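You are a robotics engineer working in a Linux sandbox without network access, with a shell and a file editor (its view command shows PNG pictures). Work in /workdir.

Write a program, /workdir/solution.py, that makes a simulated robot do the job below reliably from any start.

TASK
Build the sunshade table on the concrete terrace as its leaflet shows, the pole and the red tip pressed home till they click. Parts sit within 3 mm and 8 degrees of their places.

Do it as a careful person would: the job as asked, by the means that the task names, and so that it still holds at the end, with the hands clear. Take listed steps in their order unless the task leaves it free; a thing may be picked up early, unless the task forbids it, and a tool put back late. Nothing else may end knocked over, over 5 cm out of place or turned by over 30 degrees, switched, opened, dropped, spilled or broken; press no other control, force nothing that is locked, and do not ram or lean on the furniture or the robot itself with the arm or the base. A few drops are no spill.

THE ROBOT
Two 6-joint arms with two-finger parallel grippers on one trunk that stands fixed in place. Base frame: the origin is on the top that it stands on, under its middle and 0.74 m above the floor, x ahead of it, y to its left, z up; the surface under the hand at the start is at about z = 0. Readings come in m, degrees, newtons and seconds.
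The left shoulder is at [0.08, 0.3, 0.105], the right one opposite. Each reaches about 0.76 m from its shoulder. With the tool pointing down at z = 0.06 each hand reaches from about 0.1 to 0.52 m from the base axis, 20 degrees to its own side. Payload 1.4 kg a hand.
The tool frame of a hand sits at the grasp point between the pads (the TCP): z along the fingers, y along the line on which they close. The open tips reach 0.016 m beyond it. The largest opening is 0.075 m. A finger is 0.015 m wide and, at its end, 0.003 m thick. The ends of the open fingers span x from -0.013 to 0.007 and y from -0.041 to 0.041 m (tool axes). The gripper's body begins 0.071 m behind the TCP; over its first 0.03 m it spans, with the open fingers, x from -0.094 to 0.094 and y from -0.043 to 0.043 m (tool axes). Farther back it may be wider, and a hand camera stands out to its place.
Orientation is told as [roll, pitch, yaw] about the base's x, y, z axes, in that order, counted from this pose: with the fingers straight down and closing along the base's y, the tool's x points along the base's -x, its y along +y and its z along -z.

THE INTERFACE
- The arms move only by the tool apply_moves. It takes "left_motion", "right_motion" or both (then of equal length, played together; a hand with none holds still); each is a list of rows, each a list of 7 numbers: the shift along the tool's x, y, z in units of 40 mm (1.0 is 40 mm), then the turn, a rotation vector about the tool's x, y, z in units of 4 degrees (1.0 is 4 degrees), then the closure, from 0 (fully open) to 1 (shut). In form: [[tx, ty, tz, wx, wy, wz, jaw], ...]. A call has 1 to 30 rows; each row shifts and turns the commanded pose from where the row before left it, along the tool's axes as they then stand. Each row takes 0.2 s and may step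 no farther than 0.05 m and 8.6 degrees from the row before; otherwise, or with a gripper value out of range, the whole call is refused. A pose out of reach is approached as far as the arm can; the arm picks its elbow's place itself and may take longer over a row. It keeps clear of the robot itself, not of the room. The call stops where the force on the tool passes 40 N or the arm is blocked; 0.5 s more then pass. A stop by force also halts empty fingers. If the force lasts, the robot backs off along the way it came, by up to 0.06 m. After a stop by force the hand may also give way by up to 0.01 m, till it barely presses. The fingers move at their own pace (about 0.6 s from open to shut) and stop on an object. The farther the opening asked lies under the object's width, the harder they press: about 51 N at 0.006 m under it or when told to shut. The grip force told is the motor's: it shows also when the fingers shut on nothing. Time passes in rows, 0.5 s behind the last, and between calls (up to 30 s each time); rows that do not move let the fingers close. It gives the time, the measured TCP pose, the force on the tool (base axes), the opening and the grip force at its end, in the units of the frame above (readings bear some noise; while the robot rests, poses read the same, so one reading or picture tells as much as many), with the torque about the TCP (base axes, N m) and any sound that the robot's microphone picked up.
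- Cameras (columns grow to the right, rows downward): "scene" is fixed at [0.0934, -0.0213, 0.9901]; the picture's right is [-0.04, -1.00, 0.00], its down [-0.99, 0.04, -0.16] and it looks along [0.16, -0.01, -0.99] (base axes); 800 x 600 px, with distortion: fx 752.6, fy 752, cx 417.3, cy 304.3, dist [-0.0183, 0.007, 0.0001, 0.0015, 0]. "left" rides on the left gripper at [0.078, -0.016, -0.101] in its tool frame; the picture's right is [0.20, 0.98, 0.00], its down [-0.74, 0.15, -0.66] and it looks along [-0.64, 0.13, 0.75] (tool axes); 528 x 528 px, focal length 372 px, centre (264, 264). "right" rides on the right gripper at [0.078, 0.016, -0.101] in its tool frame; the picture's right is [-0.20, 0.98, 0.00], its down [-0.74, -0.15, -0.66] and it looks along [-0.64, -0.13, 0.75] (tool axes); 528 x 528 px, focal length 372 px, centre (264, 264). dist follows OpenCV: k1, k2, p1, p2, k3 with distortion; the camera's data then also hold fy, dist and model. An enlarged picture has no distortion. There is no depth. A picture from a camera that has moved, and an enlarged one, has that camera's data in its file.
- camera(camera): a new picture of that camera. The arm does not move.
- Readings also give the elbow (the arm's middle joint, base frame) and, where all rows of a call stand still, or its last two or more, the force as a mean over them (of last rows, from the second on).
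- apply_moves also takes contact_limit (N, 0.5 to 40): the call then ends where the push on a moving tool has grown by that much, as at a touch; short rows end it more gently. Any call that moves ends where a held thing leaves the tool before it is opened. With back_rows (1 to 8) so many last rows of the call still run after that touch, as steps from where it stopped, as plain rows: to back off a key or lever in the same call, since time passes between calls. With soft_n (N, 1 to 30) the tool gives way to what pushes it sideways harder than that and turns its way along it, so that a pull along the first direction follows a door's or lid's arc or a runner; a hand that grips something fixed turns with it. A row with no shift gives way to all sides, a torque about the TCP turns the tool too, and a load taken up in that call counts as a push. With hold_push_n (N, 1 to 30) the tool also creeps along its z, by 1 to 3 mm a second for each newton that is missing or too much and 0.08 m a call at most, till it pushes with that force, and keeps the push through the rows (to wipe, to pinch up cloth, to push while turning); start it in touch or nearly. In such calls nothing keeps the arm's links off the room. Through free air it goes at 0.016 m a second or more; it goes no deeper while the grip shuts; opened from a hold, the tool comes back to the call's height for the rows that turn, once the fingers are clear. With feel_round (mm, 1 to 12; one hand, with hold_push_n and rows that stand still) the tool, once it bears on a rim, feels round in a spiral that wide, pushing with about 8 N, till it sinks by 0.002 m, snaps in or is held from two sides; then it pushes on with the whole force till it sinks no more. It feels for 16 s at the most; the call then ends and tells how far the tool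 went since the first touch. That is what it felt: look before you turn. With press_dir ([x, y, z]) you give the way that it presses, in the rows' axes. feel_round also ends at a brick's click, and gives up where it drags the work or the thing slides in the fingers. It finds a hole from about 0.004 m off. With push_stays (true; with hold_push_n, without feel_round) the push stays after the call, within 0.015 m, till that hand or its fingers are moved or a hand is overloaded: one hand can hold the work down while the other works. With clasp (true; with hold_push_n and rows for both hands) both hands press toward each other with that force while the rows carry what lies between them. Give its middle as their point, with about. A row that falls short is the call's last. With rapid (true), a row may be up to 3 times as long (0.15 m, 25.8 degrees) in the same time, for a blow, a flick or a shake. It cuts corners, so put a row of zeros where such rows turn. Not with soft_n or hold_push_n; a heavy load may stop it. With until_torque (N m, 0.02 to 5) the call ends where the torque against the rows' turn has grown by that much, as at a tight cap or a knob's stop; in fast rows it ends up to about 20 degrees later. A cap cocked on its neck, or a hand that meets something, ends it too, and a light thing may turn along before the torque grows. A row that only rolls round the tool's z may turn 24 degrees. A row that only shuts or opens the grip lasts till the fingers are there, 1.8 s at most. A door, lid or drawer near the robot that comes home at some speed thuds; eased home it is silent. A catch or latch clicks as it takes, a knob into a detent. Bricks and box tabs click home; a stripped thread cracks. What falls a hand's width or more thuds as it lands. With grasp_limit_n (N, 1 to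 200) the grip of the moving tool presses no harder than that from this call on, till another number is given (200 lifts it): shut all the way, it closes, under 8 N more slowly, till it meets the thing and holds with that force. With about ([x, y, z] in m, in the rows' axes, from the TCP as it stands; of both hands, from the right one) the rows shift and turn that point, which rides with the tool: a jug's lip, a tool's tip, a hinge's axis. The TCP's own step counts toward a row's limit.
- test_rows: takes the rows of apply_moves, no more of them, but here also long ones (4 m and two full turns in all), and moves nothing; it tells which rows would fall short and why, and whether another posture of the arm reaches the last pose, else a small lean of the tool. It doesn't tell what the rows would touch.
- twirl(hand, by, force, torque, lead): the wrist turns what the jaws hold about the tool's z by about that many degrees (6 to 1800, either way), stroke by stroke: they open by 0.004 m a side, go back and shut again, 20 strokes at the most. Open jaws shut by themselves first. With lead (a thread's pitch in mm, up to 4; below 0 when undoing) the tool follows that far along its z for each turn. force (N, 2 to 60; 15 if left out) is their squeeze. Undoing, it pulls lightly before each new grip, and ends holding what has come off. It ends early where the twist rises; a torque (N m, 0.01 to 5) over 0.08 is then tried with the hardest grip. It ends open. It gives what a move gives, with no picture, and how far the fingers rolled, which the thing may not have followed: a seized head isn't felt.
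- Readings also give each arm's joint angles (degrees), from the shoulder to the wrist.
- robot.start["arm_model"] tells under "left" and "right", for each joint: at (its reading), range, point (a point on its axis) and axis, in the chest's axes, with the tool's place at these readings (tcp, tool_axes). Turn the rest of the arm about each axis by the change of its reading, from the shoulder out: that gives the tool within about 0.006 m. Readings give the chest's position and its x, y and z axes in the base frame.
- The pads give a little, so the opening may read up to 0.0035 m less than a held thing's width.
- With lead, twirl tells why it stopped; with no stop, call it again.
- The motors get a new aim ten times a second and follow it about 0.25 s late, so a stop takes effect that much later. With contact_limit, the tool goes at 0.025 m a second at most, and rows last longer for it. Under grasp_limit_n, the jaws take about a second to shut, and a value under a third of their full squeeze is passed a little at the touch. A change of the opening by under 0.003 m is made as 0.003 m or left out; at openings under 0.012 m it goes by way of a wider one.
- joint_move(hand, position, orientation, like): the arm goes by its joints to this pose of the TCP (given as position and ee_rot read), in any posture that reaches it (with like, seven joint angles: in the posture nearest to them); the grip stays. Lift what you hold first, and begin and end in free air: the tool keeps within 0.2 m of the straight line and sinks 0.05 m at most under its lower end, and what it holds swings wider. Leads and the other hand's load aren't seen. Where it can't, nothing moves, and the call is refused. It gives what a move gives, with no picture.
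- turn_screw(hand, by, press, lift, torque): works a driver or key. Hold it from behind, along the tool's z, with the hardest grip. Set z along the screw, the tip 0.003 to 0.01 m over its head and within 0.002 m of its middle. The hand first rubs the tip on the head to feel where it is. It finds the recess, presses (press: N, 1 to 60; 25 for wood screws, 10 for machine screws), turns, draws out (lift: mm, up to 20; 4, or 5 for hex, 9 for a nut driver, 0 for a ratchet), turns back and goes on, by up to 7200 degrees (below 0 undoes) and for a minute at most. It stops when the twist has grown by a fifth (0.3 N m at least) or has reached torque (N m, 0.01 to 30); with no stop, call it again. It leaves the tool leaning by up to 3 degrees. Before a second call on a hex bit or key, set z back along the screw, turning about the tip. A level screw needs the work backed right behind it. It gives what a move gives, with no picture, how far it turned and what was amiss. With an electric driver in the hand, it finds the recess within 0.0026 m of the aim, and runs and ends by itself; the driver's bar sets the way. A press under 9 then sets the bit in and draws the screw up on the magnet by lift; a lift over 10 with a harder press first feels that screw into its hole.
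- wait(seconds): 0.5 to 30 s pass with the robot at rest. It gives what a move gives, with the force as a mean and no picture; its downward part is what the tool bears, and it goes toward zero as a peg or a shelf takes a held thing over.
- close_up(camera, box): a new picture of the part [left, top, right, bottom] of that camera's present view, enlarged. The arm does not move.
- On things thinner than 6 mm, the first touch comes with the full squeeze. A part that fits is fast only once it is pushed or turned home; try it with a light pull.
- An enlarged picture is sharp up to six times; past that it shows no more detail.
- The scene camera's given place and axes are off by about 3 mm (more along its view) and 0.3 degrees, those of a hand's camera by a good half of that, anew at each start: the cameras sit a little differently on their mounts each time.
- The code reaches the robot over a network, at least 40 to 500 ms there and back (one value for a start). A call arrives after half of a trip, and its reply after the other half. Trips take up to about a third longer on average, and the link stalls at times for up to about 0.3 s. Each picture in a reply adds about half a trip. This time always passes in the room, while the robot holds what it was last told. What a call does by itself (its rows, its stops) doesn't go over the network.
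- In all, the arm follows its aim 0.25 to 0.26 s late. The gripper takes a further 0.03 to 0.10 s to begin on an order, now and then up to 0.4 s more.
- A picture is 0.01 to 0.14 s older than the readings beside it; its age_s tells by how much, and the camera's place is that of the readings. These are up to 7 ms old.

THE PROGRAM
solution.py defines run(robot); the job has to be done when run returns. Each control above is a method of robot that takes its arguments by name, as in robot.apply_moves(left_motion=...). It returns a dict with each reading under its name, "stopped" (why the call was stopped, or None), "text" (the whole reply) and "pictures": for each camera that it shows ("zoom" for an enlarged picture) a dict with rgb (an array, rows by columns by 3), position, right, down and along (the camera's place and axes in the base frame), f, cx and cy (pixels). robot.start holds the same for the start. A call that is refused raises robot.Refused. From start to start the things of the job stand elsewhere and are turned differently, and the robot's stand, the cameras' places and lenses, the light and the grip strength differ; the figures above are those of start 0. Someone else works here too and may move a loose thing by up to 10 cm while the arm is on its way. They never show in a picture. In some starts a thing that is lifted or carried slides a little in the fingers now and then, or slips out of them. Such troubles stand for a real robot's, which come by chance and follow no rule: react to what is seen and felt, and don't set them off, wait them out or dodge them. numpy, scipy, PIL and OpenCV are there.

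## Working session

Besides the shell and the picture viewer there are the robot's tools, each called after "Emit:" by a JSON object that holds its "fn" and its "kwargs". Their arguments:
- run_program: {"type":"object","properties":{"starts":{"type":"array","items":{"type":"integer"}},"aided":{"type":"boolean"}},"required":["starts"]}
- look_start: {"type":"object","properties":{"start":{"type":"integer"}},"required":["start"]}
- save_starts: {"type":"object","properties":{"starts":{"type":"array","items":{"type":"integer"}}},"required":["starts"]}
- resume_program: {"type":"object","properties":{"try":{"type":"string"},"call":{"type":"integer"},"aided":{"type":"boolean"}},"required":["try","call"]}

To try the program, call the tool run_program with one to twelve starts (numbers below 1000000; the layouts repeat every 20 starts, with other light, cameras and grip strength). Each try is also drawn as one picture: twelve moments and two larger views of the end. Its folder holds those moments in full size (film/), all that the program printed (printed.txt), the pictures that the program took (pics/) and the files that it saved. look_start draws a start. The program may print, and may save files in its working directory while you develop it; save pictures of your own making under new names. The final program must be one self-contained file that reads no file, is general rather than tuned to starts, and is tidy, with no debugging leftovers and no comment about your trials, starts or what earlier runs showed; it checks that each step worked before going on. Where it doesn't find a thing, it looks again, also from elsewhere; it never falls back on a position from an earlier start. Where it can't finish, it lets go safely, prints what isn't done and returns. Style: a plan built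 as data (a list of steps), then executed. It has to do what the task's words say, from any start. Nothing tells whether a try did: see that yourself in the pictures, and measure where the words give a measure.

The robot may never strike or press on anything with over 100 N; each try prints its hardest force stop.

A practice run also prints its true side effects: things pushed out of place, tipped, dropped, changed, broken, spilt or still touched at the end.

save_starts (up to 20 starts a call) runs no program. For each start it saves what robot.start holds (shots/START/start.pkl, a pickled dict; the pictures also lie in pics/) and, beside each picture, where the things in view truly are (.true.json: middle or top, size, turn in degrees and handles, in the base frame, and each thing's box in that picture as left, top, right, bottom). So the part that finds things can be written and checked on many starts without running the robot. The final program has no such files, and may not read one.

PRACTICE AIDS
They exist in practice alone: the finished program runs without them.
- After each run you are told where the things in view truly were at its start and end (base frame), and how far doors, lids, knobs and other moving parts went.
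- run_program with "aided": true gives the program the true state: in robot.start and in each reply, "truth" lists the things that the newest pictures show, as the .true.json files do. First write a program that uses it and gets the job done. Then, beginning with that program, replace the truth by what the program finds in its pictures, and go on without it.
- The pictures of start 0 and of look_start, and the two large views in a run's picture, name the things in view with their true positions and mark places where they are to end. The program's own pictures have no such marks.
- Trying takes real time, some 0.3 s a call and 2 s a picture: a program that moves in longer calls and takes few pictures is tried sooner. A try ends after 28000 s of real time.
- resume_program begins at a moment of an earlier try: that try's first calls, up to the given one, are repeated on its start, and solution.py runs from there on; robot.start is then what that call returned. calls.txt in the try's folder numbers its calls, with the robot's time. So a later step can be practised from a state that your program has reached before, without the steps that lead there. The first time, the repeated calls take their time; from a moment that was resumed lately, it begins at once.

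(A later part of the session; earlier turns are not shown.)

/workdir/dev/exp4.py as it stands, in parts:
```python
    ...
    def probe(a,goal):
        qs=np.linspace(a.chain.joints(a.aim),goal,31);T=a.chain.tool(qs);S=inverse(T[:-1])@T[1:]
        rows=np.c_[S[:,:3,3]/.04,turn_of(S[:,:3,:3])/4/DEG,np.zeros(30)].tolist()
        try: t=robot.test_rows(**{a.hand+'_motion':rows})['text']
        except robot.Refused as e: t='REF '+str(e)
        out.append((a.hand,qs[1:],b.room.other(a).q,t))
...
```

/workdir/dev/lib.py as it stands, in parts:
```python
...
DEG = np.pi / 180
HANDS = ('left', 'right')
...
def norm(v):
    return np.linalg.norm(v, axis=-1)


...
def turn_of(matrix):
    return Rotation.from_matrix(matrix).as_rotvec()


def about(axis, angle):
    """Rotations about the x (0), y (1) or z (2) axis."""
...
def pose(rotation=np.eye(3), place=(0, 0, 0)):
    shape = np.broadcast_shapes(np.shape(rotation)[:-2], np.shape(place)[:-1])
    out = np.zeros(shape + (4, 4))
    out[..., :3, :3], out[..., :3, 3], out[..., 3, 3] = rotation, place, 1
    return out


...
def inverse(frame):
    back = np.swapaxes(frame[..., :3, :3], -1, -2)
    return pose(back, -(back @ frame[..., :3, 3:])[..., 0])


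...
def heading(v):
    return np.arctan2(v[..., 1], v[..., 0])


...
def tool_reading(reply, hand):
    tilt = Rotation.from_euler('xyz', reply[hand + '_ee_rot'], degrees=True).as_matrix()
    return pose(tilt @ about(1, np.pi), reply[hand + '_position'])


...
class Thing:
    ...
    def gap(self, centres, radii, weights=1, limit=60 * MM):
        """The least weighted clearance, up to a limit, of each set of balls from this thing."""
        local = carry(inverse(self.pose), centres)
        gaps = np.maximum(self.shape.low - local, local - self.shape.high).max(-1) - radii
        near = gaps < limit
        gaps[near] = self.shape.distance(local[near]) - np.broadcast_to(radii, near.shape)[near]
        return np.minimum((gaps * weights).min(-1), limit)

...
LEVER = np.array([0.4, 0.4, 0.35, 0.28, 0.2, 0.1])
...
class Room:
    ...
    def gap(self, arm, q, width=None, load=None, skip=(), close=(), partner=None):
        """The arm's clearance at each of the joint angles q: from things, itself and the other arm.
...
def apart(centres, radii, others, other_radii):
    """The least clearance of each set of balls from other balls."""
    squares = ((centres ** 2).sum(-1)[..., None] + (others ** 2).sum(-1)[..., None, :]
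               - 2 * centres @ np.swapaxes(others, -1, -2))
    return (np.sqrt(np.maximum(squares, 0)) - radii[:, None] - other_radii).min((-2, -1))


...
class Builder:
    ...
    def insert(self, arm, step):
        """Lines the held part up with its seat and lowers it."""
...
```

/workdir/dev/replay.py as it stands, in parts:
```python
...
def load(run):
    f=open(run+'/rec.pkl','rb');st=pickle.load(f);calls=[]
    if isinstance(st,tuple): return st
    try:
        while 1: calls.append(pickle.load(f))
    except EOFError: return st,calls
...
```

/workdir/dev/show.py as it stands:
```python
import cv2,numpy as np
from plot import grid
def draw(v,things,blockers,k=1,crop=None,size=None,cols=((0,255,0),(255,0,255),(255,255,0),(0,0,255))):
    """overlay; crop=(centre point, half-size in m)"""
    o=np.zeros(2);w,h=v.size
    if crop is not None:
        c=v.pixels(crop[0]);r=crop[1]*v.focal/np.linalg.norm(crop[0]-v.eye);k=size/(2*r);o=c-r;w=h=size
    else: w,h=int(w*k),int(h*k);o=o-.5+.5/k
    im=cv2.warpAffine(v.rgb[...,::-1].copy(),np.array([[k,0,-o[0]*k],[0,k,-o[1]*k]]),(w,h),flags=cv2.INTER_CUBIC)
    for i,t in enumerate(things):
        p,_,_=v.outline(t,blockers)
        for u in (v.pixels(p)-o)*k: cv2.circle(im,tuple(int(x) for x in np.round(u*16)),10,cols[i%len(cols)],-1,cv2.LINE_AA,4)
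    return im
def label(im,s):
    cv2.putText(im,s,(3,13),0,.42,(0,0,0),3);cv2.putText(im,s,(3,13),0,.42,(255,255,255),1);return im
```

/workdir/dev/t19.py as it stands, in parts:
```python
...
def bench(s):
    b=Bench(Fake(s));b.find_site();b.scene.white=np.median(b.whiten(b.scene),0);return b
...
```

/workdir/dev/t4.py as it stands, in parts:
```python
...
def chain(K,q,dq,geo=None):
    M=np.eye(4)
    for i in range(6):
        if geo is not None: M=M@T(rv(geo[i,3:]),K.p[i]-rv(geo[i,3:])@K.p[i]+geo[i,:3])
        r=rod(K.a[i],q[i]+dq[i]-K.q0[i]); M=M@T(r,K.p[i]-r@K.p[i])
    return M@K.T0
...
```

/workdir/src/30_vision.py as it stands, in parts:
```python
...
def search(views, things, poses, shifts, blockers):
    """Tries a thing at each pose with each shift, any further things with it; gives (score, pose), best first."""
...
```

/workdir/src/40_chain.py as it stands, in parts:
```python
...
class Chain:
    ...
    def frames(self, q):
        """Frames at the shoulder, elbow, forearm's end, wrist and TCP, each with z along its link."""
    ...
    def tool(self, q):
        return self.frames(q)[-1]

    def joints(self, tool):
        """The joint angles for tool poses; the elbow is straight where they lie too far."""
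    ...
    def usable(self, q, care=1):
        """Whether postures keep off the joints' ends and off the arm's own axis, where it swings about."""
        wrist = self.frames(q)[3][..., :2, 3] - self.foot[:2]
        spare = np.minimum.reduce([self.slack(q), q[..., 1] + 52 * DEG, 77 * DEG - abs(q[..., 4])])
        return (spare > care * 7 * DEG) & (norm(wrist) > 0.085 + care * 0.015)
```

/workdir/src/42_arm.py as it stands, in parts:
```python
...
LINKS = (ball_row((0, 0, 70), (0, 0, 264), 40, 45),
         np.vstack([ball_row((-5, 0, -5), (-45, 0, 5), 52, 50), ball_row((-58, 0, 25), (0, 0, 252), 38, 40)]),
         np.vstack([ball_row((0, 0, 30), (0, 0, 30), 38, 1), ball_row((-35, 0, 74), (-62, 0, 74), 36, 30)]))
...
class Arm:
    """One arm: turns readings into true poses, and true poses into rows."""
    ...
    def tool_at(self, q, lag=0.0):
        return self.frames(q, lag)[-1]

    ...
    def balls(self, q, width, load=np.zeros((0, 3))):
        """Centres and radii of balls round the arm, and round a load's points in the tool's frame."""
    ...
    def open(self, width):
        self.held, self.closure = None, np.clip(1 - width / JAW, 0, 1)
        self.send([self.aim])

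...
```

```bash
cd /workdir && cat src/30_vision* && cat dev/t20.py dev/t19.py dev/hooks.py
```

```text
# ---------------------------------------------------------------- pictures

class View:
    """A picture with its camera's pose in the base frame; white is the camera's colour cast."""

    def __init__(self, picture, frame, white=np.ones(3)):
        self.rgb, self.pose, self.white = np.asarray(picture['rgb']), frame, white
        self.focal, self.centre = picture['f'], np.array([picture['cx'], picture['cy']]) - 0.5
        if picture.get('dist') is not None:
            lens, ideal = (np.array([[self.focal, 0, self.centre[0]], [0, fy, self.centre[1]], [0, 0, 1]])
                           for fy in (picture.get('fy', self.focal), self.focal))
            self.rgb = cv2.undistort(self.rgb, lens, np.array(picture['dist']), None, ideal)
        self.size = np.array(self.rgb.shape[1::-1])
        tone = cv2.GaussianBlur(np.log(self.rgb.astype('f4') + 40), (0, 0), 0.7)
        self.tone = 2 * tone - tone.mean(2, keepdims=True)
        self.maps = {}

    @property
    def eye(self):
        return self.pose[:3, 3]

    def pixels(self, points):
        local = (points - self.eye) @ self.pose[:3, :3]
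        return local[..., :2] / np.maximum(local[..., 2:], MM) * self.focal + self.centre

    def grain(self, points):
        """The pixels, one at least, to the smallest detail that the shapes get right at these points."""
        return max(1.0, 0.3 * MM * self.focal / np.median(norm(points - self.eye)))

    def on_level(self, pixel, z):
        """Where the ray through a pixel meets the level at height z."""
        ray = self.pose[:3, :3] @ np.r_[pixel - self.centre, self.focal]
        return self.eye + ray * (z - self.eye[2]) / min(ray[2], -1e-6)

    def shows(self, points, blockers):
        pixels = self.pixels(points)
        seen = ((pixels > 3) & (pixels < self.size - 4)).all(1)
        for blocker in blockers:
            seen[seen] = ~blocker.hides(self.eye, points[seen])
        return seen

    def outline(self, thing, blockers):
        """The thing's edges in sight: points, their normals in the picture, and their kinds."""
        edges = thing.shape.edges(carry(inverse(thing.pose), self.eye[None])[0])
        points = carry(thing.pose, edges[:, :3])
        along = self.pixels(points + 0.1 * MM * edges[:, 3:6] @ thing.pose[:3, :3].T) - self.pixels(points)
        long_enough = norm(along) > 0.03 * MM * self.focal / norm(points - self.eye)
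        seen = self.shows(points, blockers) & long_enough
        return points[seen], unit(along[seen])[:, ::-1] * [1, -1], edges[seen, 6]

    def coloured(self, thing, blockers):
        """The thing's surface points in sight, by colour."""
        bands = [(name, carry(thing.pose, points)) for name, points in thing.shape.colours]
        return [(name, points[self.shows(points, blockers)]) for name, points in bands]

    def likeness(self, colour):
        """For each pixel, from 0 to 1, how well it goes with a colour of the kit."""
        if colour not in self.maps:
            rgb = cv2.GaussianBlur(self.rgb, (0, 0), 0.8) / (255 * self.white)
            hue, depth, light = cv2.split(cv2.cvtColor(rgb.astype('f4'), cv2.COLOR_RGB2HSV))
            middle, spread, least, most = COLOURS[colour]
            self.maps[colour] = np.clip(np.minimum.reduce([
                (spread - abs(wrap(hue - middle, 360))) / 6, (depth - least) / (0.3 * least + 0.02),
                (most - depth) / 0.08, (light - 0.14) / 0.08]) + 0.5, 0, 1)
        return self.maps[colour]

    def edginess(self, shrink):
        """For eight directions, how near each pixel of a shrunk picture lies to such an edge."""
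        if shrink not in self.maps:
            small = cv2.resize(self.tone, None, fx=1 / shrink, fy=1 / shrink, interpolation=cv2.INTER_AREA)
            gx, gy = cv2.Sobel(small, -1, 1, 0) / 8, cv2.Sobel(small, -1, 0, 1) / 8
            xx, xy, yy = (gx * gx).sum(2), (gx * gy).sum(2), (gy * gy).sum(2)
            layers = []
            for angle in np.arange(8) * np.pi / 8:
                c, s = float(np.cos(angle)), float(np.sin(angle))
                across = np.clip(c * c * xx + 2 * c * s * xy + s * s * yy, 0, xx + yy)
                lead = np.maximum(np.sqrt(across) - 1.5 * np.sqrt(xx + yy - across), 0)
                layers.append(cv2.GaussianBlur(np.tanh(lead / 0.03), (0, 0), 1.0))
            self.maps[shrink] = np.array(layers) - 0.5 * np.mean(layers, 0)
        return self.maps[shrink]

    def match(self, points, normals, thin, reach):
        """Looks across each expected edge: where the picture's edge is, and how clear it is."""
        pixels, offsets = self.pixels(points), np.arange(-reach - 2, reach + 2.01, 0.5)
        line = pixels[:, None] + offsets[:, None] * normals[:, None]
        aside = (normals[:, ::-1] * [-1, 1])[:, None]
        tone = sum(cv2.remap(self.tone, (line + k * aside).astype('f4'), None, cv2.INTER_LINEAR,
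                             borderMode=cv2.BORDER_REPLICATE) for k in (-1.5, 0, 1.5)) / 3
        grey = tone.mean(2)
        before, after = grey[:, :-8] - grey[:, 4:-4], grey[:, 8:] - grey[:, 4:-4]
        groove = np.where(np.minimum(before, after) > 0, 3.5 * (before + after), 0)
        strength = np.where(thin[:, None] > 0, groove, norm(tone[:, 6:-2] - tone[:, 2:-6]))
        a, b, c, offsets = strength[:, :-2], strength[:, 1:-1], strength[:, 2:], offsets[5:-5]
        merit = np.where((b >= a) & (b > c) & (b > 0.04), np.tanh(b / 0.2), 0)
        best = np.arange(len(points)), (merit * np.exp(-1.4 * (offsets / reach) ** 2)).argmax(1)
        between = np.clip((a - c)[best] / np.minimum((a - 2 * b + c)[best], -1e-6), -1, 1) / 4
        return pixels + (offsets[best[1]] + between)[:, None] * normals, merit[best]


def look_up(layers, pixels, *layer):
    """Values of a map at pixels; 0 outside it."""
    x, y = np.moveaxis(np.rint(pixels).astype(int), -1, 0)
    height, width = layers.shape[-2:]
    inside = (x >= 0) & (x < width) & (y >= 0) & (y < height)
    return layers[(*layer, y.clip(0, height - 1), x.clip(0, width - 1))] * inside


def directions(normals):
    """Each edge's direction, one of eight, and a weight by which rare directions count for more."""
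    layer = np.rint(heading(normals) / (np.pi / 8)).astype(int) % 8
    weight = np.bincount(layer)[layer] ** -0.5
    return layer, weight * len(weight) / (weight.sum() + 1e-9)


def lattice(step, spans, axes=np.eye(3)):
    """Shifts in steps, up to the spans either way along three axes (columns)."""
    ticks = [np.arange(-(span // step), span // step + 1) * step for span in spans]
    return np.transpose(combine(*ticks)) @ axes.T, step


def search(views, things, poses, shifts, blockers):
    """Tries a thing at each pose with each shift, any further things with it; gives (score, pose), best first."""
    moves, step = shifts
    riding = [np.eye(4) if thing.pose is None else inverse(things[0].pose) @ thing.pose for thing in things]
    found = []
    for frame in poses:
        trial = [Thing(thing.name, thing.shape, frame @ offset) for thing, offset in zip(things, riding)]
        sums, counts = np.zeros((2, len(moves))), np.full((2, 1), 12.0)
        for view in views:
            shrink = int(np.clip(step * view.focal / norm(trial[0].middle - view.eye) / 1.6, 1, 6))
            for thing in trial:
                points, normals, thin = view.outline(thing, trial + blockers)
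                keep = np.flatnonzero(thin == 0)
                keep = keep[::1 + len(keep) // 120]
                layer, weight = directions(normals[keep])
                pixels = (view.pixels(points[keep] + moves[:, None]) + 0.5) / shrink - 0.5
                sums[0] += look_up(view.edginess(shrink), pixels, layer) @ weight
                counts[0] += len(keep)
                for colour, points in view.coloured(thing, trial + blockers):
                    points = points[::1 + len(points) // 40]
                    sums[1] += 0.5 * look_up(view.likeness(colour), view.pixels(points + moves[:, None])).sum(1)
                    counts[1] += len(points)
        score = (sums / counts).sum(0) - 0.04 * (norm(moves) / (norm(moves).max() + MM)) ** 2
        found.append((score.max(), pose(place=moves[score.argmax()]) @ frame))
    return sorted(found, key=lambda entry: -entry[0])


Play = namedtuple('Play', 'items frame sigma')


def play(items, frame, shift_mm, turn_deg):
    """Lets views or things move together by about so much, along and round a frame's axes."""
    return Play(items, frame.copy(), np.r_[np.ones(3) * shift_mm * MM, np.ones(3) * turn_deg * DEG] + 1e-7)


def fit(views, things, plays, blockers, reaches=(6, 4, 3, 2)):
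    """Moves what has play till the things' edges lie on the pictures'; gives the moves' covariance."""
    starts = [[item.pose for item in p.items] for p in plays]
    stiffness = np.concatenate([p.sigma for p in plays]) ** -2
    x = np.zeros(len(stiffness))
    for reach in reaches:
        pairs = []
        for view in views:
            for thing in things:
                points, normals, thin = view.outline(thing, blockers)
                if len(points):
                    grain = view.grain(points)
                    pairs.append((view, thing, carry(inverse(thing.pose), points), normals / grain,
                                  *view.match(points, normals, thin, round(reach * grain))))
        for _ in range(4):
            normal, pull = np.diag(stiffness), stiffness * x
            for view, thing, local, normals, seen, merit in pairs:
                points = carry(thing.pose, local)
                pixels, depth = view.pixels(points), (points - view.eye) @ view.pose[:3, 2]
                error = ((pixels - seen) * normals).sum(1)
                slope = np.c_[view.focal * normals, ((view.centre - pixels) * normals).sum(1)]
                slope = slope / depth[:, None] @ view.pose[:3, :3].T
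                rows = np.zeros((len(points), len(x)))
                for i, p in enumerate(plays):
                    sign = (thing in p.items) - (view in p.items)
                    if sign:
                        way = sign * slope @ p.frame[:3, :3]
                        rows[:, 6 * i:6 * i + 6] = np.c_[way, np.cross(carry(inverse(p.frame), points), way)]
                weight = merit / (1 + (error / (0.35 * reach)) ** 2) ** 2
                # An outline may look a little swollen or shrunk, which tells nothing about its distance.
                outward = np.sign(((pixels - view.pixels(thing.middle)) * normals).sum(1))
                swell = rows.T @ (weight * outward) / (weight.sum() + 10)
                weighted = (rows - np.outer(outward, swell)).T * weight
                normal += weighted @ rows
                pull += weighted @ error
            x -= np.linalg.solve(normal, pull)
            moved = {}
            for p, first, move in zip(plays, starts, x.reshape(-1, 6)):
                for item, frame in zip(p.items, first):
                    moved[item] = item.pose = p.frame @ twist(move) @ inverse(p.frame) @ moved.get(item, frame)
    return np.linalg.inv(normal)


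def support(views, thing, blockers, slack=0.5 * MM):
    """The shares of a thing's edges and colours that the pictures bear out, and its edges in sight."""
    edges, colours = [np.zeros(0)], [np.zeros(0)]
    for view in views:
        points, normals, thin = view.outline(thing, blockers)
        if len(points):
            allowed = np.maximum(0.8, slack * view.focal / norm(points - view.eye))
            seen, merit = view.match(points, normals, thin, int(np.median(allowed)) + 2)
            edges.append(directions(normals)[1] * np.minimum(2 * merit, 1) * (norm(seen - view.pixels(points)) < allowed))
        colours += [look_up(view.likeness(name), view.pixels(spots)) for name, spots in view.coloured(thing, blockers)]
    edges, colours = np.concatenate(edges), np.concatenate(colours)
    return edges.sum() / max(len(edges), 1), colours.sum() / max(len(colours), 1), len(edges)

import sys;sys.path.insert(0,'dev')
from t19 import *
import lib
lib.log=lambda *a:None
P=pickle.load(open('dev/poses.pkl','rb'))
for s in map(int,sys.argv[1:]):
    b=bench(s);b.choose_rests()
    for a in b.arms: a.q=b.rests[a][0]
    b.room.parts=parts=[Part(st.name,st.kind) for st in PLAN]
    have=list(P[s])
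    for p in parts:
        c=[h for h in have if h[0]==TRUE_NAMES.get(p.name,p.name)] or [h for h in P[(s+20)%40] if h[0]==TRUE_NAMES.get(p.name,p.name)]
        if c: p.pose=c[0][1]; have=[h for h in have if h is not c[0]]
        if p.kind.holder: p.pose=b.held_by_board(p.kind)
    pl=Planner(b);out=[];t0=time.time()
    for p,st in zip(parts,PLAN):
        if p.pose is None: out.append('-')
        else:
          try:
            pk,stop=pl.plan(p,st);G=inverse(p.pose)@pk.tool
            o='%s%s %.0f t%.0f'%('/' if abs(p.pose[2,2])<.5 else '',pk.arm.hand[0],pk.cost,np.arcsin(-pk.tool[2,0])/DEG)
            if stop is not None: o+=' VIA'+('^' if stop[2,2]>.5 else '')
            elif st.slides:
                c=min((pl.on_seat(pk.arm,p,st,(inverse(e)@pk.tool)[None])+(e,) for e in ends_of(p,p.pose)),key=lambda c:c[0][0]); o+=' d%.0f'%((c[1][0]@inverse(pk.tool)@c[2])[2,3]/MM-st.seat[1])
            out.append(o)
          except Trouble as e: out.append('FAIL')
        p.seat=seat_of(st);p.pose=b.terrace.pose@p.seat
    print(s,' | '.join(out),'%.0fs'%(time.time()-t0),flush=True)
import sys;sys.path.insert(0,'dev')
from lib import *
from show import *
import json,glob
def truth(s): return json.load(open(glob.glob(f'shots/{s}/pics/*scene*.true.json')[0]))['things']
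S={'toy stool':STOOL,'short paper sleeve':SHORT_SLEEVE,'long paper sleeve':LONG_SLEEVE,'round table top':TABLE_TOP,'large canopy':LARGE_CANOPY,'small canopy':SMALL_CANOPY,'bamboo pole':POLE,'sunshade tip':TIP}
SC=pickle.load(open('dev/scene.pkl','rb'))
class Fake:
    def __init__(s,n): s.start=pickle.load(open(f'shots/{n}/start.pkl','rb'))
def bench(s):
    b=Bench(Fake(s));b.find_site();b.scene.white=np.median(b.whiten(b.scene),0);return b
if __name__=='__main__':
  stats={};poses={}
  for s in range(40):
    b=bench(s);v=b.scene;tr=truth(s);bl=b.room.blockers()
    ter=[t for t in tr if t['name']=='concrete terrace'][0];off=np.r_[b.terrace.pose[:2,3]-ter['centre'][:2],0]
    poses[s]=[]
    for t in tr:
        if t['name'] not in S: continue
        sh=S[t['name']];T=Thing(t['name'],sh)
        c=shift(*(t['centre']+off))@spin(np.arange(0,360,10)*DEG if t['tilt']>45 else np.arange(0,40,4)*DEG)@pose(about(1,(t['tilt'] if t['tilt']>45 else 0)*DEG))@shift(z=-sh.height/2)
        T.pose=search([v],[T],c,lattice(.001,(.004,.004,0)),bl)[0][1]
        poses[s].append((t['name'],T.pose,t['tilt']))
        hsv=cv2.cvtColor((cv2.GaussianBlur(v.rgb,(0,0),.8)/(255*v.white)).astype('f4'),cv2.COLOR_RGB2HSV)
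        for name,pts in v.coloured(T,bl+[T]):
            if len(pts)<15: continue
            px=v.pixels(pts);x,y=np.rint(px).astype(int).T;h=hsv[y,x].copy();h[:,0]=wrap(h[:,0]-COLOURS[name][0],360)+COLOURS[name][0]
            stats.setdefault((t['name'],name),[]).append(np.percentile(h,[30,50,80],axis=0))
    for nm,pts in (('board',carry(b.board.pose,np.transpose(combine(np.arange(-100,121,10)*MM,np.arange(-290,291,10)*MM,6*MM)))),('table',np.transpose(combine(np.arange(.12,.55,.02),np.arange(-.42,.42,.02),0.)))):
        x,y=v.pixels(pts[v.shows(pts+MM*EZ,bl)]).astype(int).T;h=hsv[y,x];stats.setdefault((nm,''),[]).append(np.percentile(h,[10,50,90],axis=0))
  for k,a in stats.items():
    a=np.array(a)*[1,100,100];print(k,len(a))
    for j,n in enumerate('HSV'): print('   ',n,'lo',np.percentile(a[:,0,j],[0,10,50]),'med',np.percentile(a[:,1,j],[0,50,100]),'hi',np.percentile(a[:,2,j],[50,90,100]))
  pickle.dump(poses,open('dev/poses.pkl','wb'))

# ---------------------------------------------------------------- development hooks
import pickle, time, os, traceback
np.set_printoptions(precision=1, suppress=True, linewidth=220)
DEV = dict(calls=[], snaps=0, t0=time.time(), out='.')
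def log(*a):
    with open(DEV['out'] + '/log.txt', 'a') as f: print('[%d %.0fs]' % (len(DEV['calls']), time.process_time()), *a, file=f)
    if DEV['out'] != '.': print('[%d]' % len(DEV['calls']), *a)
def overlay(v, things, blockers, crop=None, size=420):
    o = np.zeros(2); w, h = v.size; k = 1
    if crop is not None:
        c = v.pixels(crop[0]); r = crop[1] * v.focal / norm(crop[0] - v.eye); k = size / (2 * r); o = c - r; w = h = size
    im = cv2.warpAffine(v.rgb[..., ::-1].copy(), np.array([[k, 0, -o[0] * k], [0, k, -o[1] * k]]), (int(w), int(h)), flags=cv2.INTER_CUBIC)
    for i, t in enumerate(things):
        for u in (v.pixels(v.outline(t, blockers)[0]) - o) * k:
            cv2.circle(im, tuple(int(x) for x in np.round(u * 16)), 8, ((0, 255, 0), (255, 255, 0), (255, 0, 255))[min(i, 2)], -1, cv2.LINE_AA, 4)
    return im
def snap(tag, views, things, blockers, crop=None):
    ims = [overlay(v, things, blockers, crop) for v in views]; h = max(i.shape[0] for i in ims)
    os.makedirs(DEV['out'] + '/snap', exist_ok=True)
    cv2.imwrite('%s/snap/%04d_%s.jpg' % (DEV['out'], len(DEV['calls']), tag.replace(' ', '_')), np.hstack([np.pad(i, ((0, h - i.shape[0]), (0, 0), (0, 0))) for i in ims]), [1, 92])
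class Recorder:
    def __init__(s, robot):
        s.robot, s.start, s.Refused = robot, robot.start, robot.Refused
    def __getattr__(s, name):
        def call(**k):
            r = getattr(s.robot, name)(**k)
            keep = dict(r)
            keep['pictures'] = {c: dict(p, rgb=cv2.imencode('.png', np.asarray(p['rgb']))[1]) for c, p in r.get('pictures', {}).items()}
            if DEV['out'] == '.':
                with open('rec.pkl', 'ab') as f: pickle.dump((name, k, keep), f)
            DEV['calls'].append((name, k, dict(keep, pictures={})))
            for t in r.get('truth') or []:
                if t['name'] in ('concrete terrace',): DEV['ter'] = t
            return r
        return call
plain_run = run
def run(robot):
    rec = Recorder(robot); pickle.dump(robot.start, open('rec.pkl', 'wb')); cv2.setNumThreads(1)
    try: plain_run(rec)
    except Exception: print(traceback.format_exc()[-900:]); log(traceback.format_exc())
TRACE = []
def trace(*a):
    with open(DEV['out'] + '/trace.txt', 'a') as f: print('[%d]' % len(DEV['calls']), *a, file=f)
def heard(reply):
    extra = [l for l in reply['text'].splitlines() if not l.startswith(('t:', 'left_', 'right_', 'chest', 'stops so far'))]
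    if extra or reply['stopped']: log('TEXT', extra, reply['stopped'])
TRUE_NAMES = {'stool': 'toy stool', 'short blue sleeve': 'short paper sleeve', 'long pink sleeve': 'long paper sleeve', 'red tip': 'sunshade tip'}
def compare(bench, part):
    if part.pose is None: return log('  MISSING', part.name)
    rel = carry(inverse(bench.terrace.pose), part.middle[None])[0] / MM
    tr = DEV['calls'][-1][2].get('truth') if DEV['calls'] else None
    DEV['ter'] = ([t for t in tr or [] if t['name'] == 'concrete terrace'] or [DEV.get('ter')])[0]
    c = [t for t in tr or [] if t['name'] == TRUE_NAMES.get(part.name, part.name)]
    msg = ''
    if c and DEV['ter']:
        off = np.r_[bench.terrace.pose[:2, 3] - DEV['ter']['centre'][:2], 0]
        t = min(c, key=lambda t: norm(t['centre'] + off - part.middle)); msg = 'err %s true tilt %s' % ((part.middle - t['centre'] - off) / MM, t['tilt'])
    log('  at', part.name, rel, 'tilt %.1f' % (np.arccos(np.clip(part.pose[2, 2], -1, 1)) / DEG), msg)
def true_seat(part):
    c = [t for t in DEV['calls'][-1][2].get('truth') or [] if t['name'] == TRUE_NAMES.get(part.name, part.name)]
    if c and DEV.get('ter'):
        t = min(c, key=lambda t: norm(t['centre'] - part.middle))
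        log('  TRUE', part.name, (np.array(t['centre']) - np.r_[DEV['ter']['centre'][:2], 0]) / MM, {k: t[k] for k in t if k in ('tilt', 'turn', 'yaw')}, 'terrace', np.array(DEV['ter']['centre']) / MM, {k: DEV['ter'][k] for k in DEV['ter'] if k in ('tilt', 'turn', 'yaw')})
```

```bash
cd /workdir && cat dev/t25.py; cat dev/replay.py; cat dev/tr.py; cat build.py; ls runs | tail -5; ls runs/* | tail -30; grep -h "out of reach" -r runs/*/*/log.txt 2>/dev/null | sort | uniq -c | head
```

```text
import sys;sys.path.insert(0,'dev')
from t19 import *
from replay import *
st,calls=load('runs/018_start2')
b=bench(2);arm=b.arms[1];b.choose_rests();b.arms[0].q=b.rests[b.arms[0]][0]
for i in (704,707,709,741,756,761):
    q=arm.chain.joints(tool_reading(calls[i][2],'right'));c,r=arm.balls(q[None],.034)
    up,hand=len(LINKS[0]),sum(map(len,LINKS));fore=up+len(LINKS[1])
    print(i,q/DEG,'hand-upper %.1f hand-col %.1f wrist-upper %.1f wrist-col %.1f'%tuple(1e3*apart(c[:,a:e],r[a:e],*n)[0] for a,e in((hand,None),(fore,hand)) for n in((c[:,:up],r[:up]),(arm.column[:,:3],arm.column[:,3]))), 'boom %.1f'%(1e3*b.room.bounds[0].gap(c,r)[0]),arm.frames(q)[3][:3,3]*1e3,arm.frames(q)[2][:3,3]*1e3)
"""replay.py RUN [extra.py]: runs the present source on a recorded try; goes on with ideal moves after its end"""
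import sys,pickle,subprocess,os,cv2,numpy as np
def load(run):
    f=open(run+'/rec.pkl','rb');st=pickle.load(f);calls=[]
    if isinstance(st,tuple): return st
    try:
        while 1: calls.append(pickle.load(f))
    except EOFError: return st,calls
def decode(r):
    r=dict(r);r['pictures']={c:dict(p,rgb=cv2.imdecode(p['rgb'],1)) for c,p in r['pictures'].items()};return r
class End(BaseException): pass
class Replay:
    class Refused(Exception): pass
    def __init__(s,run,stop=None): s.start,s.calls=load(run);s.i=0;s.stop=stop or len(s.calls)
    def __getattr__(s,name):
        def call(**k):
            if s.i>=s.stop: raise End('end of record')
            n,kk,r=s.calls[s.i]
            if n!=name or set(k)!=set(kk): raise End('diverged at %d: %s %s for %s %s'%(s.i,name,list(k),n,list(kk)))
            s.i+=1;return decode(r)
        return call
if __name__=='__main__':
    subprocess.run(['python3','/workdir/build.py','lib']+sys.argv[2:]);sys.path.insert(0,'/workdir/dev')
    import lib
    lib.DEV['out']='/workdir/view'
    rec=lib.Recorder(Replay(sys.argv[1]))
    try: lib.plain_run(rec)
    except End as e: print(e)
"""tr.py run name a b: true place of a thing beside the readings"""
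import sys;sys.path.insert(0,'dev')
from replay import *
np.set_printoptions(precision=1,suppress=True,linewidth=200)
st,calls=load(sys.argv[1])
for i in range(int(sys.argv[3]),int(sys.argv[4])):
    n,k,r=calls[i];t=[t for t in r.get('truth') or [] if sys.argv[2] in t['name']]
    h=[x for x in k if 'motion' in x]
    s='%d %s'%(i+1,n[:5])
    if h:
        h=h[0][:-7];s+=' %s %d %s %s F%s'%(h[0],len(k[h+'_motion']),np.array(r[h+'_position'])*1e3,np.delete(r[h+'_joint angles'],2),np.array(r[h+'_wrist_force']))
    else: s+=' '+k.get('camera','')
    print(s,*[('T',[round(x*1e3) for x in t['centre']],t['tilt']) for t in t])
import glob,sys,re
mode=sys.argv[1] if len(sys.argv)>1 else 'dev'
extra=sys.argv[2:]
files=sorted(glob.glob('/workdir/src/*.py'))
src=''.join(open(f).read() for f in files)
if mode=='final':
    src=''.join(l for l in src.splitlines(True) if not l.rstrip().endswith('#D')).rstrip()+'\n'
else:
    src+=''.join(open(f).read() for f in extra)+open('/workdir/dev/hooks.py').read()
open('/workdir/solution.py' if mode!='lib' else '/workdir/dev/lib.py','w').write(src)
compile(src,'solution','exec');print(mode,len(src.splitlines()),'lines')
018_start1
018_start2
018_start5
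018_start7
018_start8
pics
printed.txt
rec.pkl
snap
solution.py
trace.txt

runs/018_start7:
calls.txt
film
film.png
log.txt
pics
printed.txt
rec.pkl
snap
solution.py
trace.txt

runs/018_start8:
calls.txt
film
film.png
log.txt
pics
printed.txt
rec.pkl
snap
solution.py
trace.txt
```

```bash
cd /workdir && grep -rh "out of reach" runs/*/log.txt | cut -c1-260 | head -20; python3 build.py lib; python3 dev/t25.py; python3 - <<'E'
import sys;sys.path.insert(0,'dev')
from replay import *
st,calls=load('runs/018_start2')
for i,c in enumerate(calls):
    if 'out of reach' in c[2]['text']: print(i,c[2]['text'][:900])
E
```

```text
[710 176s] TROUBLE the right arm was stopped: out of reach
[726 195s] TROUBLE the right arm was stopped: out of reach
[742 219s] TROUBLE the right arm was stopped: out of reach
lib 1999 lines
704 [ 73.6 -30.4 134.7  40.2  14.   15.9] hand-upper 96.3 hand-col 44.5 wrist-upper 104.3 wrist-col 105.0 boom 38.8 [ 109.2 -133.4  210. ] [  97.1 -174.5  270.3]
707 [ 74.  -29.1 136.2  36.4  13.9  16. ] hand-upper 104.9 hand-col 51.6 wrist-upper 101.4 wrist-col 101.3 boom 36.9 [ 108.8 -130.2  202.2] [  96.7 -172.5  261.6]
709 [ 74.1 -29.2 137.2  36.1  14.1  16.2] hand-upper 104.5 hand-col 47.8 wrist-upper 98.3 wrist-col 97.3 boom 36.7 [ 107.9 -132.2  197.9] [  96.1 -173.9  257.7]
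741 [ 73.8 -28.4 136.9  35.6  13.5  16. ] hand-upper 105.8 hand-col 49.6 wrist-upper 99.3 wrist-col 98.8 boom 37.6 [ 109.5 -130.1  197.2] [  97.4 -171.7  257.1]
756 [ 72.  -21.8 130.1  42.4  10.6  15.6] hand-upper 97.0 hand-col 53.8 wrist-upper 118.9 wrist-col 125.8 boom 44.8 [ 121.3 -112.1  206.6] [ 110.1 -146.6  271. ]
761 [ 71.4 -20.3 134.4  36.5  10.2  14.9] hand-upper 104.9 hand-col 51.8 wrist-upper 107.5 wrist-col 111.5 boom 47.3 [ 122.4 -115.2  185.6] [ 110.8 -149.7  250. ]
709 t: 1189.2
left_position: [0.1979, 0.4156, 0.1994]
left_ee_rot: [0.1, -37.5, 40.1]
left_wrist_force: [0.5, -0.2, -0.3]
left_ft_torque: [0.01, 0.01, 0.07]
left_grip_width: 0.0279
left_grasp_force: 0.0
left_joint angles: [-39.8, -41.7, 0.0, 118.5, 65.8, 90.2, 0.2]
left_elbow: [-0.0601, 0.2, 0.3021]
right_position: [0.1525, -0.0802, 0.04]
right_ee_rot: [-1.9, -38.2, 54.0]
right_wrist_force: [0.2, 0.8, 0.1]
right_ft_torque: [0.01, -0.03, 0.03]
right_grip_width: 0.0249
right_grasp_force: 0.1
right_joint angles: [74.0, -29.3, 0.0, 150.9, 22.4, 104.0, 16.1]
right_elbow: [0.0299, -0.4049, 0.3349]
right hand out of reach, approached as far as the arm can: row 1 (row 1: the arm would meet the robot's body; short by 0.004 m and 0.0 degrees)
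right joints allow a turn about the tool's z of: [110.0, 0.0]
chest position: [0.0001, -0.0001, 0.1051]
chest axes: [[1.0, 0.0, 0.0], [0.0, 1.0, 0.0], [0.0, 0.0,
725 t: 1239.3
left_position: [0.1978, 0.4155, 0.1999]
left_ee_rot: [0.1, -37.5, 40.0]
left_wrist_force: [0.0, 0.2, -1.1]
left_ft_torque: [0.03, 0.01, -0.02]
left_grip_width: 0.0279
left_grasp_force: 0.0
left_joint angles: [-39.9, -41.7, 0.0, 118.3, 65.9, 90.2, 0.1]
left_elbow: [-0.059, 0.2, 0.3021]
right_position: [0.1533, -0.0794, 0.0415]
right_ee_rot: [-1.7, -38.8, 53.4]
right_wrist_force: [-1.1, -0.8, 0.7]
right_ft_torque: [-0.04, 0.03, -0.02]
right_grip_width: 0.0249
right_grasp_force: 0.2
right_joint angles: [74.1, -29.5, 0.0, 150.9, 22.1, 104.4, 16.5]
right_elbow: [0.0298, -0.4059, 0.335]
right hand out of reach, approached as far as the arm can: row 1 (row 1: the arm would meet the robot's body; short by 0.006 m and 0.0 degrees)
right joints allow a turn about the tool's z of: [110.0, 0.0]
chest position: [0.0001, -0.0001, 0.1051]
chest axes: [[1.0, 0.0, 0.0], [0.0, 1.0, 0.0], [0.0, 0
741 t: 1292.3
left_position: [0.1979, 0.4156, 0.2]
left_ee_rot: [0.1, -37.4, 40.0]
left_wrist_force: [0.2, 0.2, 1.1]
left_ft_torque: [0.01, 0.0, -0.01]
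left_grip_width: 0.0279
left_grasp_force: 0.2
left_joint angles: [-39.9, -41.7, 0.0, 118.3, 66.0, 90.1, 0.1]
left_elbow: [-0.059, 0.2, 0.3021]
right_position: [0.1529, -0.078, 0.0391]
right_ee_rot: [-1.5, -38.0, 53.9]
right_wrist_force: [0.9, 0.0, 0.1]
right_ft_torque: [-0.03, -0.01, -0.04]
right_grip_width: 0.0249
right_grasp_force: 0.0
right_joint angles: [73.7, -28.4, 0.0, 150.7, 21.8, 103.5, 16.0]
right_elbow: [0.0301, -0.4009, 0.3369]
right hand out of reach, approached as far as the arm can: row 1 (row 1: the arm would meet the robot's body; short by 0.006 m and 0.0 degrees)
right joints allow a turn about the tool's z of: [110.0, 0.0]
chest position: [0.0001, -0.0001, 0.1051]
chest axes: [[1.0, 0.0, 0.0], [0.0, 1.0, 0.0], [0.0, 0.0, 1.
```

```bash
cd /workdir && cat > dev/probe_body.py <<'E'

def run(robot):
    import pickle
    rng = np.random.default_rng(1); out = []
    arms = [Arm(robot, h) for h in HANDS]
    for n in range(700):
        arm = arms[1]
        while True:
            p = rng.uniform((0.05, -0.3, 0.01), (0.25, 0.1, 0.2))
            yaw, pitch, side, roll = rng.uniform((-30, 100, -50, -110), (30, 205, 50, 110)) * DEG
            T = pose(about(2, heading(p - arm.chain.foot) + yaw) @ about(1, pitch) @ about(0, side) @ about(2, roll), p)
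            q = arm.chain.joints(T)
            if arm.chain.usable(q, 0.4): break
        qs = np.linspace(arm.q, q, 31); tools = arm.chain.tool(qs); tools[0] = arm.aim
        steps = inverse(tools[:-1]) @ tools[1:]
        rows = np.c_[steps[:, :3, 3] / 0.04, turn_of(steps[:, :3, :3]) / (4 * DEG), np.full(30, 0.6)]
        try: r = robot.test_rows(right_motion=rows.tolist())
        except robot.Refused as e: print('refused', e); continue
        out.append((qs, r['text']))
    pickle.dump(out, open('probe.pkl', 'wb'))
E
python3 build.py dev dev/probe_body.py
```

```text
dev 2019 lines
```

Emit:
{"fn": "run_program", "kwargs": {"starts": [2]}}

```text
start 2: the program ran to its end; ended at 38 s after 700 calls; force stops 0; side effects: none; picture: runs/019_start2/film.png
truly, at the start (base frame, m): toy stool middle [0.173, 0.139, 0.025], turned 156.0 degrees; toy stool middle [0.191, -0.015, 0.025], turned -18.0 degrees; short paper sleeve middle [0.316, 0.285, 0.015], turned 176.0 degrees; round table top middle [0.33, 0.12, 0.015], turned -90.0 degrees; long paper sleeve middle [0.156, 0.214, 0.025], turned -46.0 degrees; large canopy middle [0.33, -0.197, 0.027], turned -90.0 degrees; small canopy middle [0.349, -0.323, 0.02], turned 0.0 degrees; bamboo pole middle [0.335, 0.212, 0.084], turned 90.0 degrees; sunshade tip middle [0.154, -0.078, 0.007], turned 142.0 degrees; sunshade table leaflet middle [0.544, 0.089, 0.133], turned -91.0 degrees; concrete terrace middle [0.28, -0.03, 0.015], turned -90.0 degrees; sunshade work board middle [0.29, -0.03, 0.012], turned -90.0 degrees; tower staircase middle [0.225, -0.55, 0.035], turned -90.0 degrees; water chute middle [0.388, -0.617, 0.048], turned -90.0 degrees; wooden parts holder middle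 [0.36, -0.625, 0.044], turned -90.0 degrees; beaded lane line middle [0.325, -0.625, 0.023], turned -90.0 degrees
truly, at the end (base frame, m): toy stool middle [0.173, 0.139, 0.025], turned 156.0 degrees; toy stool middle [0.191, -0.015, 0.025], turned -18.0 degrees; short paper sleeve middle [0.316, 0.285, 0.015], turned 176.0 degrees; round table top middle [0.33, 0.12, 0.015], turned -90.0 degrees; long paper sleeve middle [0.156, 0.214, 0.025], turned -46.0 degrees; large canopy middle [0.33, -0.197, 0.027], turned -90.0 degrees; small canopy middle [0.349, -0.323, 0.02], turned 0.0 degrees; bamboo pole middle [0.335, 0.212, 0.084], turned 90.0 degrees; sunshade tip middle [0.154, -0.078, 0.007], turned 142.0 degrees; sunshade table leaflet middle [0.544, 0.089, 0.133], turned -91.0 degrees; concrete terrace middle [0.28, -0.03, 0.015], turned -90.0 degrees; sunshade work board middle [0.29, -0.03, 0.012], turned -90.0 degrees; tower staircase middle [0.225, -0.55, 0.035], turned -90.0 degrees; water chute middle [0.388, -0.617, 0.048], turned -90.0 degrees; wooden parts holder middle [0.36, -0.625, 0.044], turned -90.0 degrees; beaded lane line middle [0.325, -0.625, 0.023], turned -90.0 degrees
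```

```bash
cd /workdir && cat > dev/t26.py <<'E'
import sys,re;sys.path.insert(0,'dev')
from t19 import *
D=pickle.load(open('runs/019_start2/probe.pkl','rb'))
from collections import Counter
print(Counter(re.sub(r'[\d.]+','#',t)[:200] for _,t in D).most_common(8))
print([t for _,t in D if 'body' in t][:3])
E
python3 dev/t26.py
```

```text
[('every row is in reach', 559), ("right hand would fall short: row #, #, #, # (row #: the arm would meet the robot's body; short by # m and # degrees; no clear posture reaches the last pose from here)", 13), ("right hand would fall short: row #, #, # (row #: the arm would meet the robot's body; short by # m and # degrees; no clear posture reaches the last pose from here; it does with the tool turned by [-#,", 13), ("right hand would fall short: row #, #, #, # (row #: the arm would meet the robot's body; short by # m and # degrees; no clear posture reaches the last pose from here; it does with the tool turned by [", 12), ("right hand would fall short: row #, # (row #: the arm would meet the robot's body; short by # m and # degrees; no clear posture reaches the last pose from here; it does with the tool turned by [-#, #,", 12), ("right hand would fall short: row # (row #: the arm would meet the robot's body; short by # m and # degrees; no clear posture reaches the last pose from here; it does with the tool turned by [-#, #, -#", 7), ("right hand would fall short: row #, #, #, #, # (row #: the arm would meet the robot's body; short by # m and # degrees; no clear posture reaches the last pose from here)", 6), ("right hand would fall short: row #, #, #, #, #, # (row #: the arm would meet the robot's body; short by # m and # degrees; no clear posture reaches the last pose from here; it does with the tool turne", 5)]
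["right hand would fall short: row 27, 28, 29, 30 (row 27: the arm would meet the robot's body; short by 0.008 m and 1.0 degrees; no clear posture reaches the last pose from here; it does with the tool turned by [-14.0, -4.0, -5.0] degrees about the base axes)", "right hand would fall short: row 24, 25, 26, 27, 28, 29, 30 (row 24: the arm would meet the robot's body; short by 0.006 m and 1.0 degrees; no clear posture reaches the last pose from here; it does with the tool turned by [-18.0, 10.0, 22.0] degrees about the base axes)", "right hand would fall short: row 25, 26, 27, 28, 29, 30 (row 25: the arm would meet the robot's body; short by 0.005 m and 2.0 degrees; no clear posture reaches the last pose from here; it does with the tool turned by [5.0, 12.0, 7.0] degrees about the base axes)"]
```

```bash
cd /workdir && cat > dev/t26.py <<'E'
import sys,re;sys.path.insert(0,'dev')
from t19 import *
D=pickle.load(open('runs/019_start2/probe.pkl','rb'))
b=bench(2);arm=b.arms[1]
np.set_printoptions(precision=0,suppress=True,linewidth=200)
up,hand=len(LINKS[0]),sum(map(len,LINKS));fore=up+len(LINKS[1])
def feats(q):
    c,r=arm.balls(q[None],.03);boom=b.room.bounds[0]
    col=(arm.column[:,:3],arm.column[:,3]);ua=(c[:,:up],r[:up])
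    return 1e3*np.array([apart(c[:,hand:],r[hand:],*ua)[0],apart(c[:,hand:],r[hand:],*col)[0],boom.gap(c[:,hand:],r[hand:],limit=1)[0],boom.gap(c[:,fore:hand],r[fore:hand],limit=1)[0],boom.gap(c[:,up:fore],r[up:fore],limit=1)[0],b.room.fixed[-1].gap(c,r,limit=1)[0]])
bad=[];good=[]
for qs,t in D:
    m=re.search(r"\(row (\d+): (.*?); short by ([\d.]+) m",t)
    if m:
        k=int(m[1]);bad.append((qs[k],m[2],float(m[3])));good+=list(qs[max(1,k-4):k])
    elif 'every' in t: good+=list(qs[-3:])
    else: print(t)
print('hand-upper hand-col boomhand boomwrist boomfore plate')
for q,why,s in bad:
    f=feats(q)
    if f[1]>18 and f[2:5].min()>5: print(why[-20:],s,q/DEG,f,'tcp',arm.tool_at(q)[:3,3]*1e3,'wrist',arm.frames(q)[3][:3,3]*1e3)
G=np.array([feats(q) for q in good]);print(np.percentile(G,[0,1,5],axis=0),len(bad))
pickle.dump((bad,good),open('/tmp/bg.pkl','wb'))
E
python3 dev/t26.py
```

```text
hand-upper hand-col boomhand boomwrist boomfore plate
eet the robot's body 0.002 [ 78.   4. 128.  92.  32. -67.] [55. 19. 41. 22. 18. 13.] tcp [ 196. -248.   72.] wrist [  95. -129.  146.]
eet the robot's body 0.009 [ 19. -28. 128.  88.  -8. -89.] [ 58.  20. 167. 204. 195.  48.] tcp [ 171. -284.   52.] wrist [ 187. -256.  221.]
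eet the robot's body 0.005 [ 17.  -7. 130.  77. -18.  38.] [ 58.  31. 111. 228. 189.  -0.] tcp [ 124. -199.   31.] wrist [ 227. -249.  159.]
eet the robot's body 0.004 [ 35. -21. 131.  74. -16.  52.] [ 78.  40.  72. 167. 166.   5.] tcp [ 114. -165.   45.] wrist [ 190. -210.  193.]
eet the robot's body 0.006 [ 84. -23. 127.  89.  10. -61.] [47. 18. 67. 13. 50. 35.] tcp [ 135. -218.   68.] wrist [  75. -156.  216.]
eet the robot's body 0.009 [-17.  -3. 118.  92. -37. -25.] [-14.  23. 207. 340. 195.  78.] tcp [ 181. -247.   86.] wrist [ 253. -359.  196.]
eet the robot's body 0.006 [ 38. -35. 133.  78.  16.  87.] [ 76.  29.  67. 161. 161.  48.] tcp [ 169. -221.   43.] wrist [ 157. -225.  214.]
eet the robot's body 0.006 [ 64.   6. 113.  93.   4. -27.] [23. 37. 66. 79. 74. 32.] tcp [ 138. -214.   65.] wrist [161. -93. 185.]
eet the robot's body 0.009 [ 33. -24. 121.  91.  14. -14.] [-11.  20. 175. 173. 171.  62.] tcp [ 159. -295.   90.] wrist [ 189. -217.  240.]
eet the robot's body 0.011 [ 41.  14. 114.  92. -27. -80.] [ 78.  49.  90. 180. 141.   4.] tcp [ 129. -194.   25.] wrist [ 239. -147.  148.]
eet the robot's body 0.008 [ 42. -19. 118.  96.  12.  55.] [ 41.  18.  92. 149. 149.  48.] tcp [ 130. -237.   85.] wrist [ 181. -192.  243.]
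eet the robot's body 0.009 [-21. -15. 127.  88. -33.  -5.] [-11.  22. 195. 313. 174.  55.] tcp [ 160. -243.   79.] wrist [ 210. -357.  198.]
eet the robot's body 0.007 [ 69. -17. 123.  82.  10.  58.] [71. 43. 71. 57. 63.  6.] tcp [  97. -178.   47.] wrist [ 123. -136.  212.]
eet the robot's body 0.004 [ 28. -33. 146.  24. -47.  -1.] [ 91.  22. 116. 181. 181.  23.] tcp [186. -97.  61.] wrist [ 200. -225.  174.]
eet the robot's body 0.004 [ 61. -33. 131.  82.  34.  90.] [ 71.  25.  65.  91. 113.  56.] tcp [ 170. -220.   54.] wrist [ 121. -191.  216.]
eet the robot's body 0.005 [ 42. -28. 131.  82.  32.  88.] [ 70.  26.  86. 148. 148.  50.] tcp [ 182. -257.   44.] wrist [ 161. -208.  208.]
eet the robot's body 0.009 [  3. -12. 119.  90.  -4.  -2.] [-10.  27. 212. 273. 194.  53.] tcp [ 153. -285.   73.] wrist [ 245. -291.  218.]
eet the robot's body 0.005 [ 67. -13. 119.  83. -20. -72.] [84. 63. 24. 63. 63. 11.] tcp [ 102. -156.   53.] wrist [ 134. -123.  219.]
eet the robot's body 0.005 [ 62. -19. 135.  49.  44.  24.] [88. 20. 85. 85. 93. 17.] tcp [ 233. -193.   34.] wrist [ 146. -141.  172.]
eet the robot's body 0.01 [ 16.  18. 117.  95. -57. -41.] [-14.  19. 103. 263. 187.  43.] tcp [ 135. -150.   83.] wrist [ 275. -236.  132.]
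eet the robot's body 0.013 [-78.  23. 108.  93.   2.  54.] [ 83.  48. 344. 494. 315.   6.] tcp [ 116. -417.   27.] wrist [ 117. -556.  129.]
[[-11.  -9. -80. -90. -91. -22.]
 [ -3.   5. -61. -73. -61.   1.]
 [ 15.  18. -43. -47. -35.  27.]] 141
```

```bash
cd /workdir && cat >> dev/t26.py <<'E'
from replay import load
st,calls=load('runs/018_start2')
for i in (707,709,725,741,756,761):
    q=arm.chain.joints(tool_reading(calls[i][2],'right'));print(i,q/DEG,feats(q))
    c,r=arm.balls(q[None],.03);c=c[0]
    d=norm(c[hand:,None]-arm.column[:,:3])-r[hand:,None]-arm.column[:,3];j=np.unravel_index(d.argmin(),d.shape);print('   nearest ball',c[hand+j[0]]*1e3,r[hand+j[0]]*1e3, j)
print(arm.chain.foot*1e3)
# nearest good points
good=np.array(good);q=arm.chain.joints(tool_reading(calls[709][2],'right'))
for j in np.argsort(norm((good-q)*LEVER))[:6]: print('good',good[j]/DEG,feats(good[j]))
B=np.array([x[0] for x in bad])
for j in np.argsort(norm((B-q)*LEVER))[:6]: print('bad',B[j]/DEG,feats(B[j]))
E
python3 dev/t26.py | tail -27
```

```text
 [ -3.   5. -61. -73. -61.   1.]
 [ 15.  18. -43. -47. -35.  27.]] 141
707 [ 74. -29. 136.  36.  14.  16.] [105.  52.  47.  37.  87.  36.]
   nearest ball [  57. -175.   78.] 20.0 (np.int64(27), np.int64(0))
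709 [ 74. -29. 137.  36.  14.  16.] [104.  48.  48.  37.  88.  32.]
   nearest ball [  56. -178.   74.] 20.0 (np.int64(27), np.int64(0))
725 [ 74. -30. 137.  36.  14.  17.] [106.  49.  48.  37.  89.  32.]
   nearest ball [  56. -176.   74.] 20.0 (np.int64(27), np.int64(0))
741 [ 74. -28. 137.  36.  14.  16.] [106.  50.  48.  38.  86.  31.]
   nearest ball [  57. -176.   73.] 20.0 (np.int64(27), np.int64(0))
756 [ 72. -22. 130.  42.  11.  16.] [97. 54. 47. 45. 69. 50.]
   nearest ball [  60. -170.   92.] 20.0 (np.int64(27), np.int64(1))
761 [ 71. -20. 134.  36.  10.  15.] [105.  52.  50.  47.  72.  29.]
   nearest ball [  61. -173.   71.] 20.0 (np.int64(27), np.int64(0))
[  60. -300.  105.]
good [ 79. -24. 134.  28.  16.  21.] [133.  93.  25.  17.  66.  36.]
good [ 82. -26. 137.  25.  16.  21.] [127.  89.  14.   5.  71.  28.]
good [ 71. -33. 140.  44.  17. -30.] [ 66.  15.  58.  52. 103.  45.]
good [ 72. -35. 132.  46.  15.  54.] [120. 105.  40.  47. 102.  80.]
good [ 84. -27. 139.  23.  17.  22.] [120.  86.   3.  -3.  77.  21.]
good [ 74. -37. 135.  44.  15.  56.] [114. 103.  36.  41. 106.  73.]
bad [ 78. -38. 129.  58.  21.  12.] [ 47.   2.  55.  31. 103.  66.]
bad [ 62. -19. 135.  49.  44.  24.] [88. 20. 85. 85. 93. 17.]
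bad [ 74. -12. 127.  30.  24.  75.] [153. 157. -31.  37.  44. 106.]
bad [ 71. -20. 137.  16. -27.  -7.] [133.  77.   3.  48.  76.  18.]
bad [102. -32. 141.  35.  26.  34.] [102.  66. -22.   1.  91.  30.]
bad [101. -34. 139.  26.  25. -13.] [104.  50. -44.   0.  93.  41.]
```

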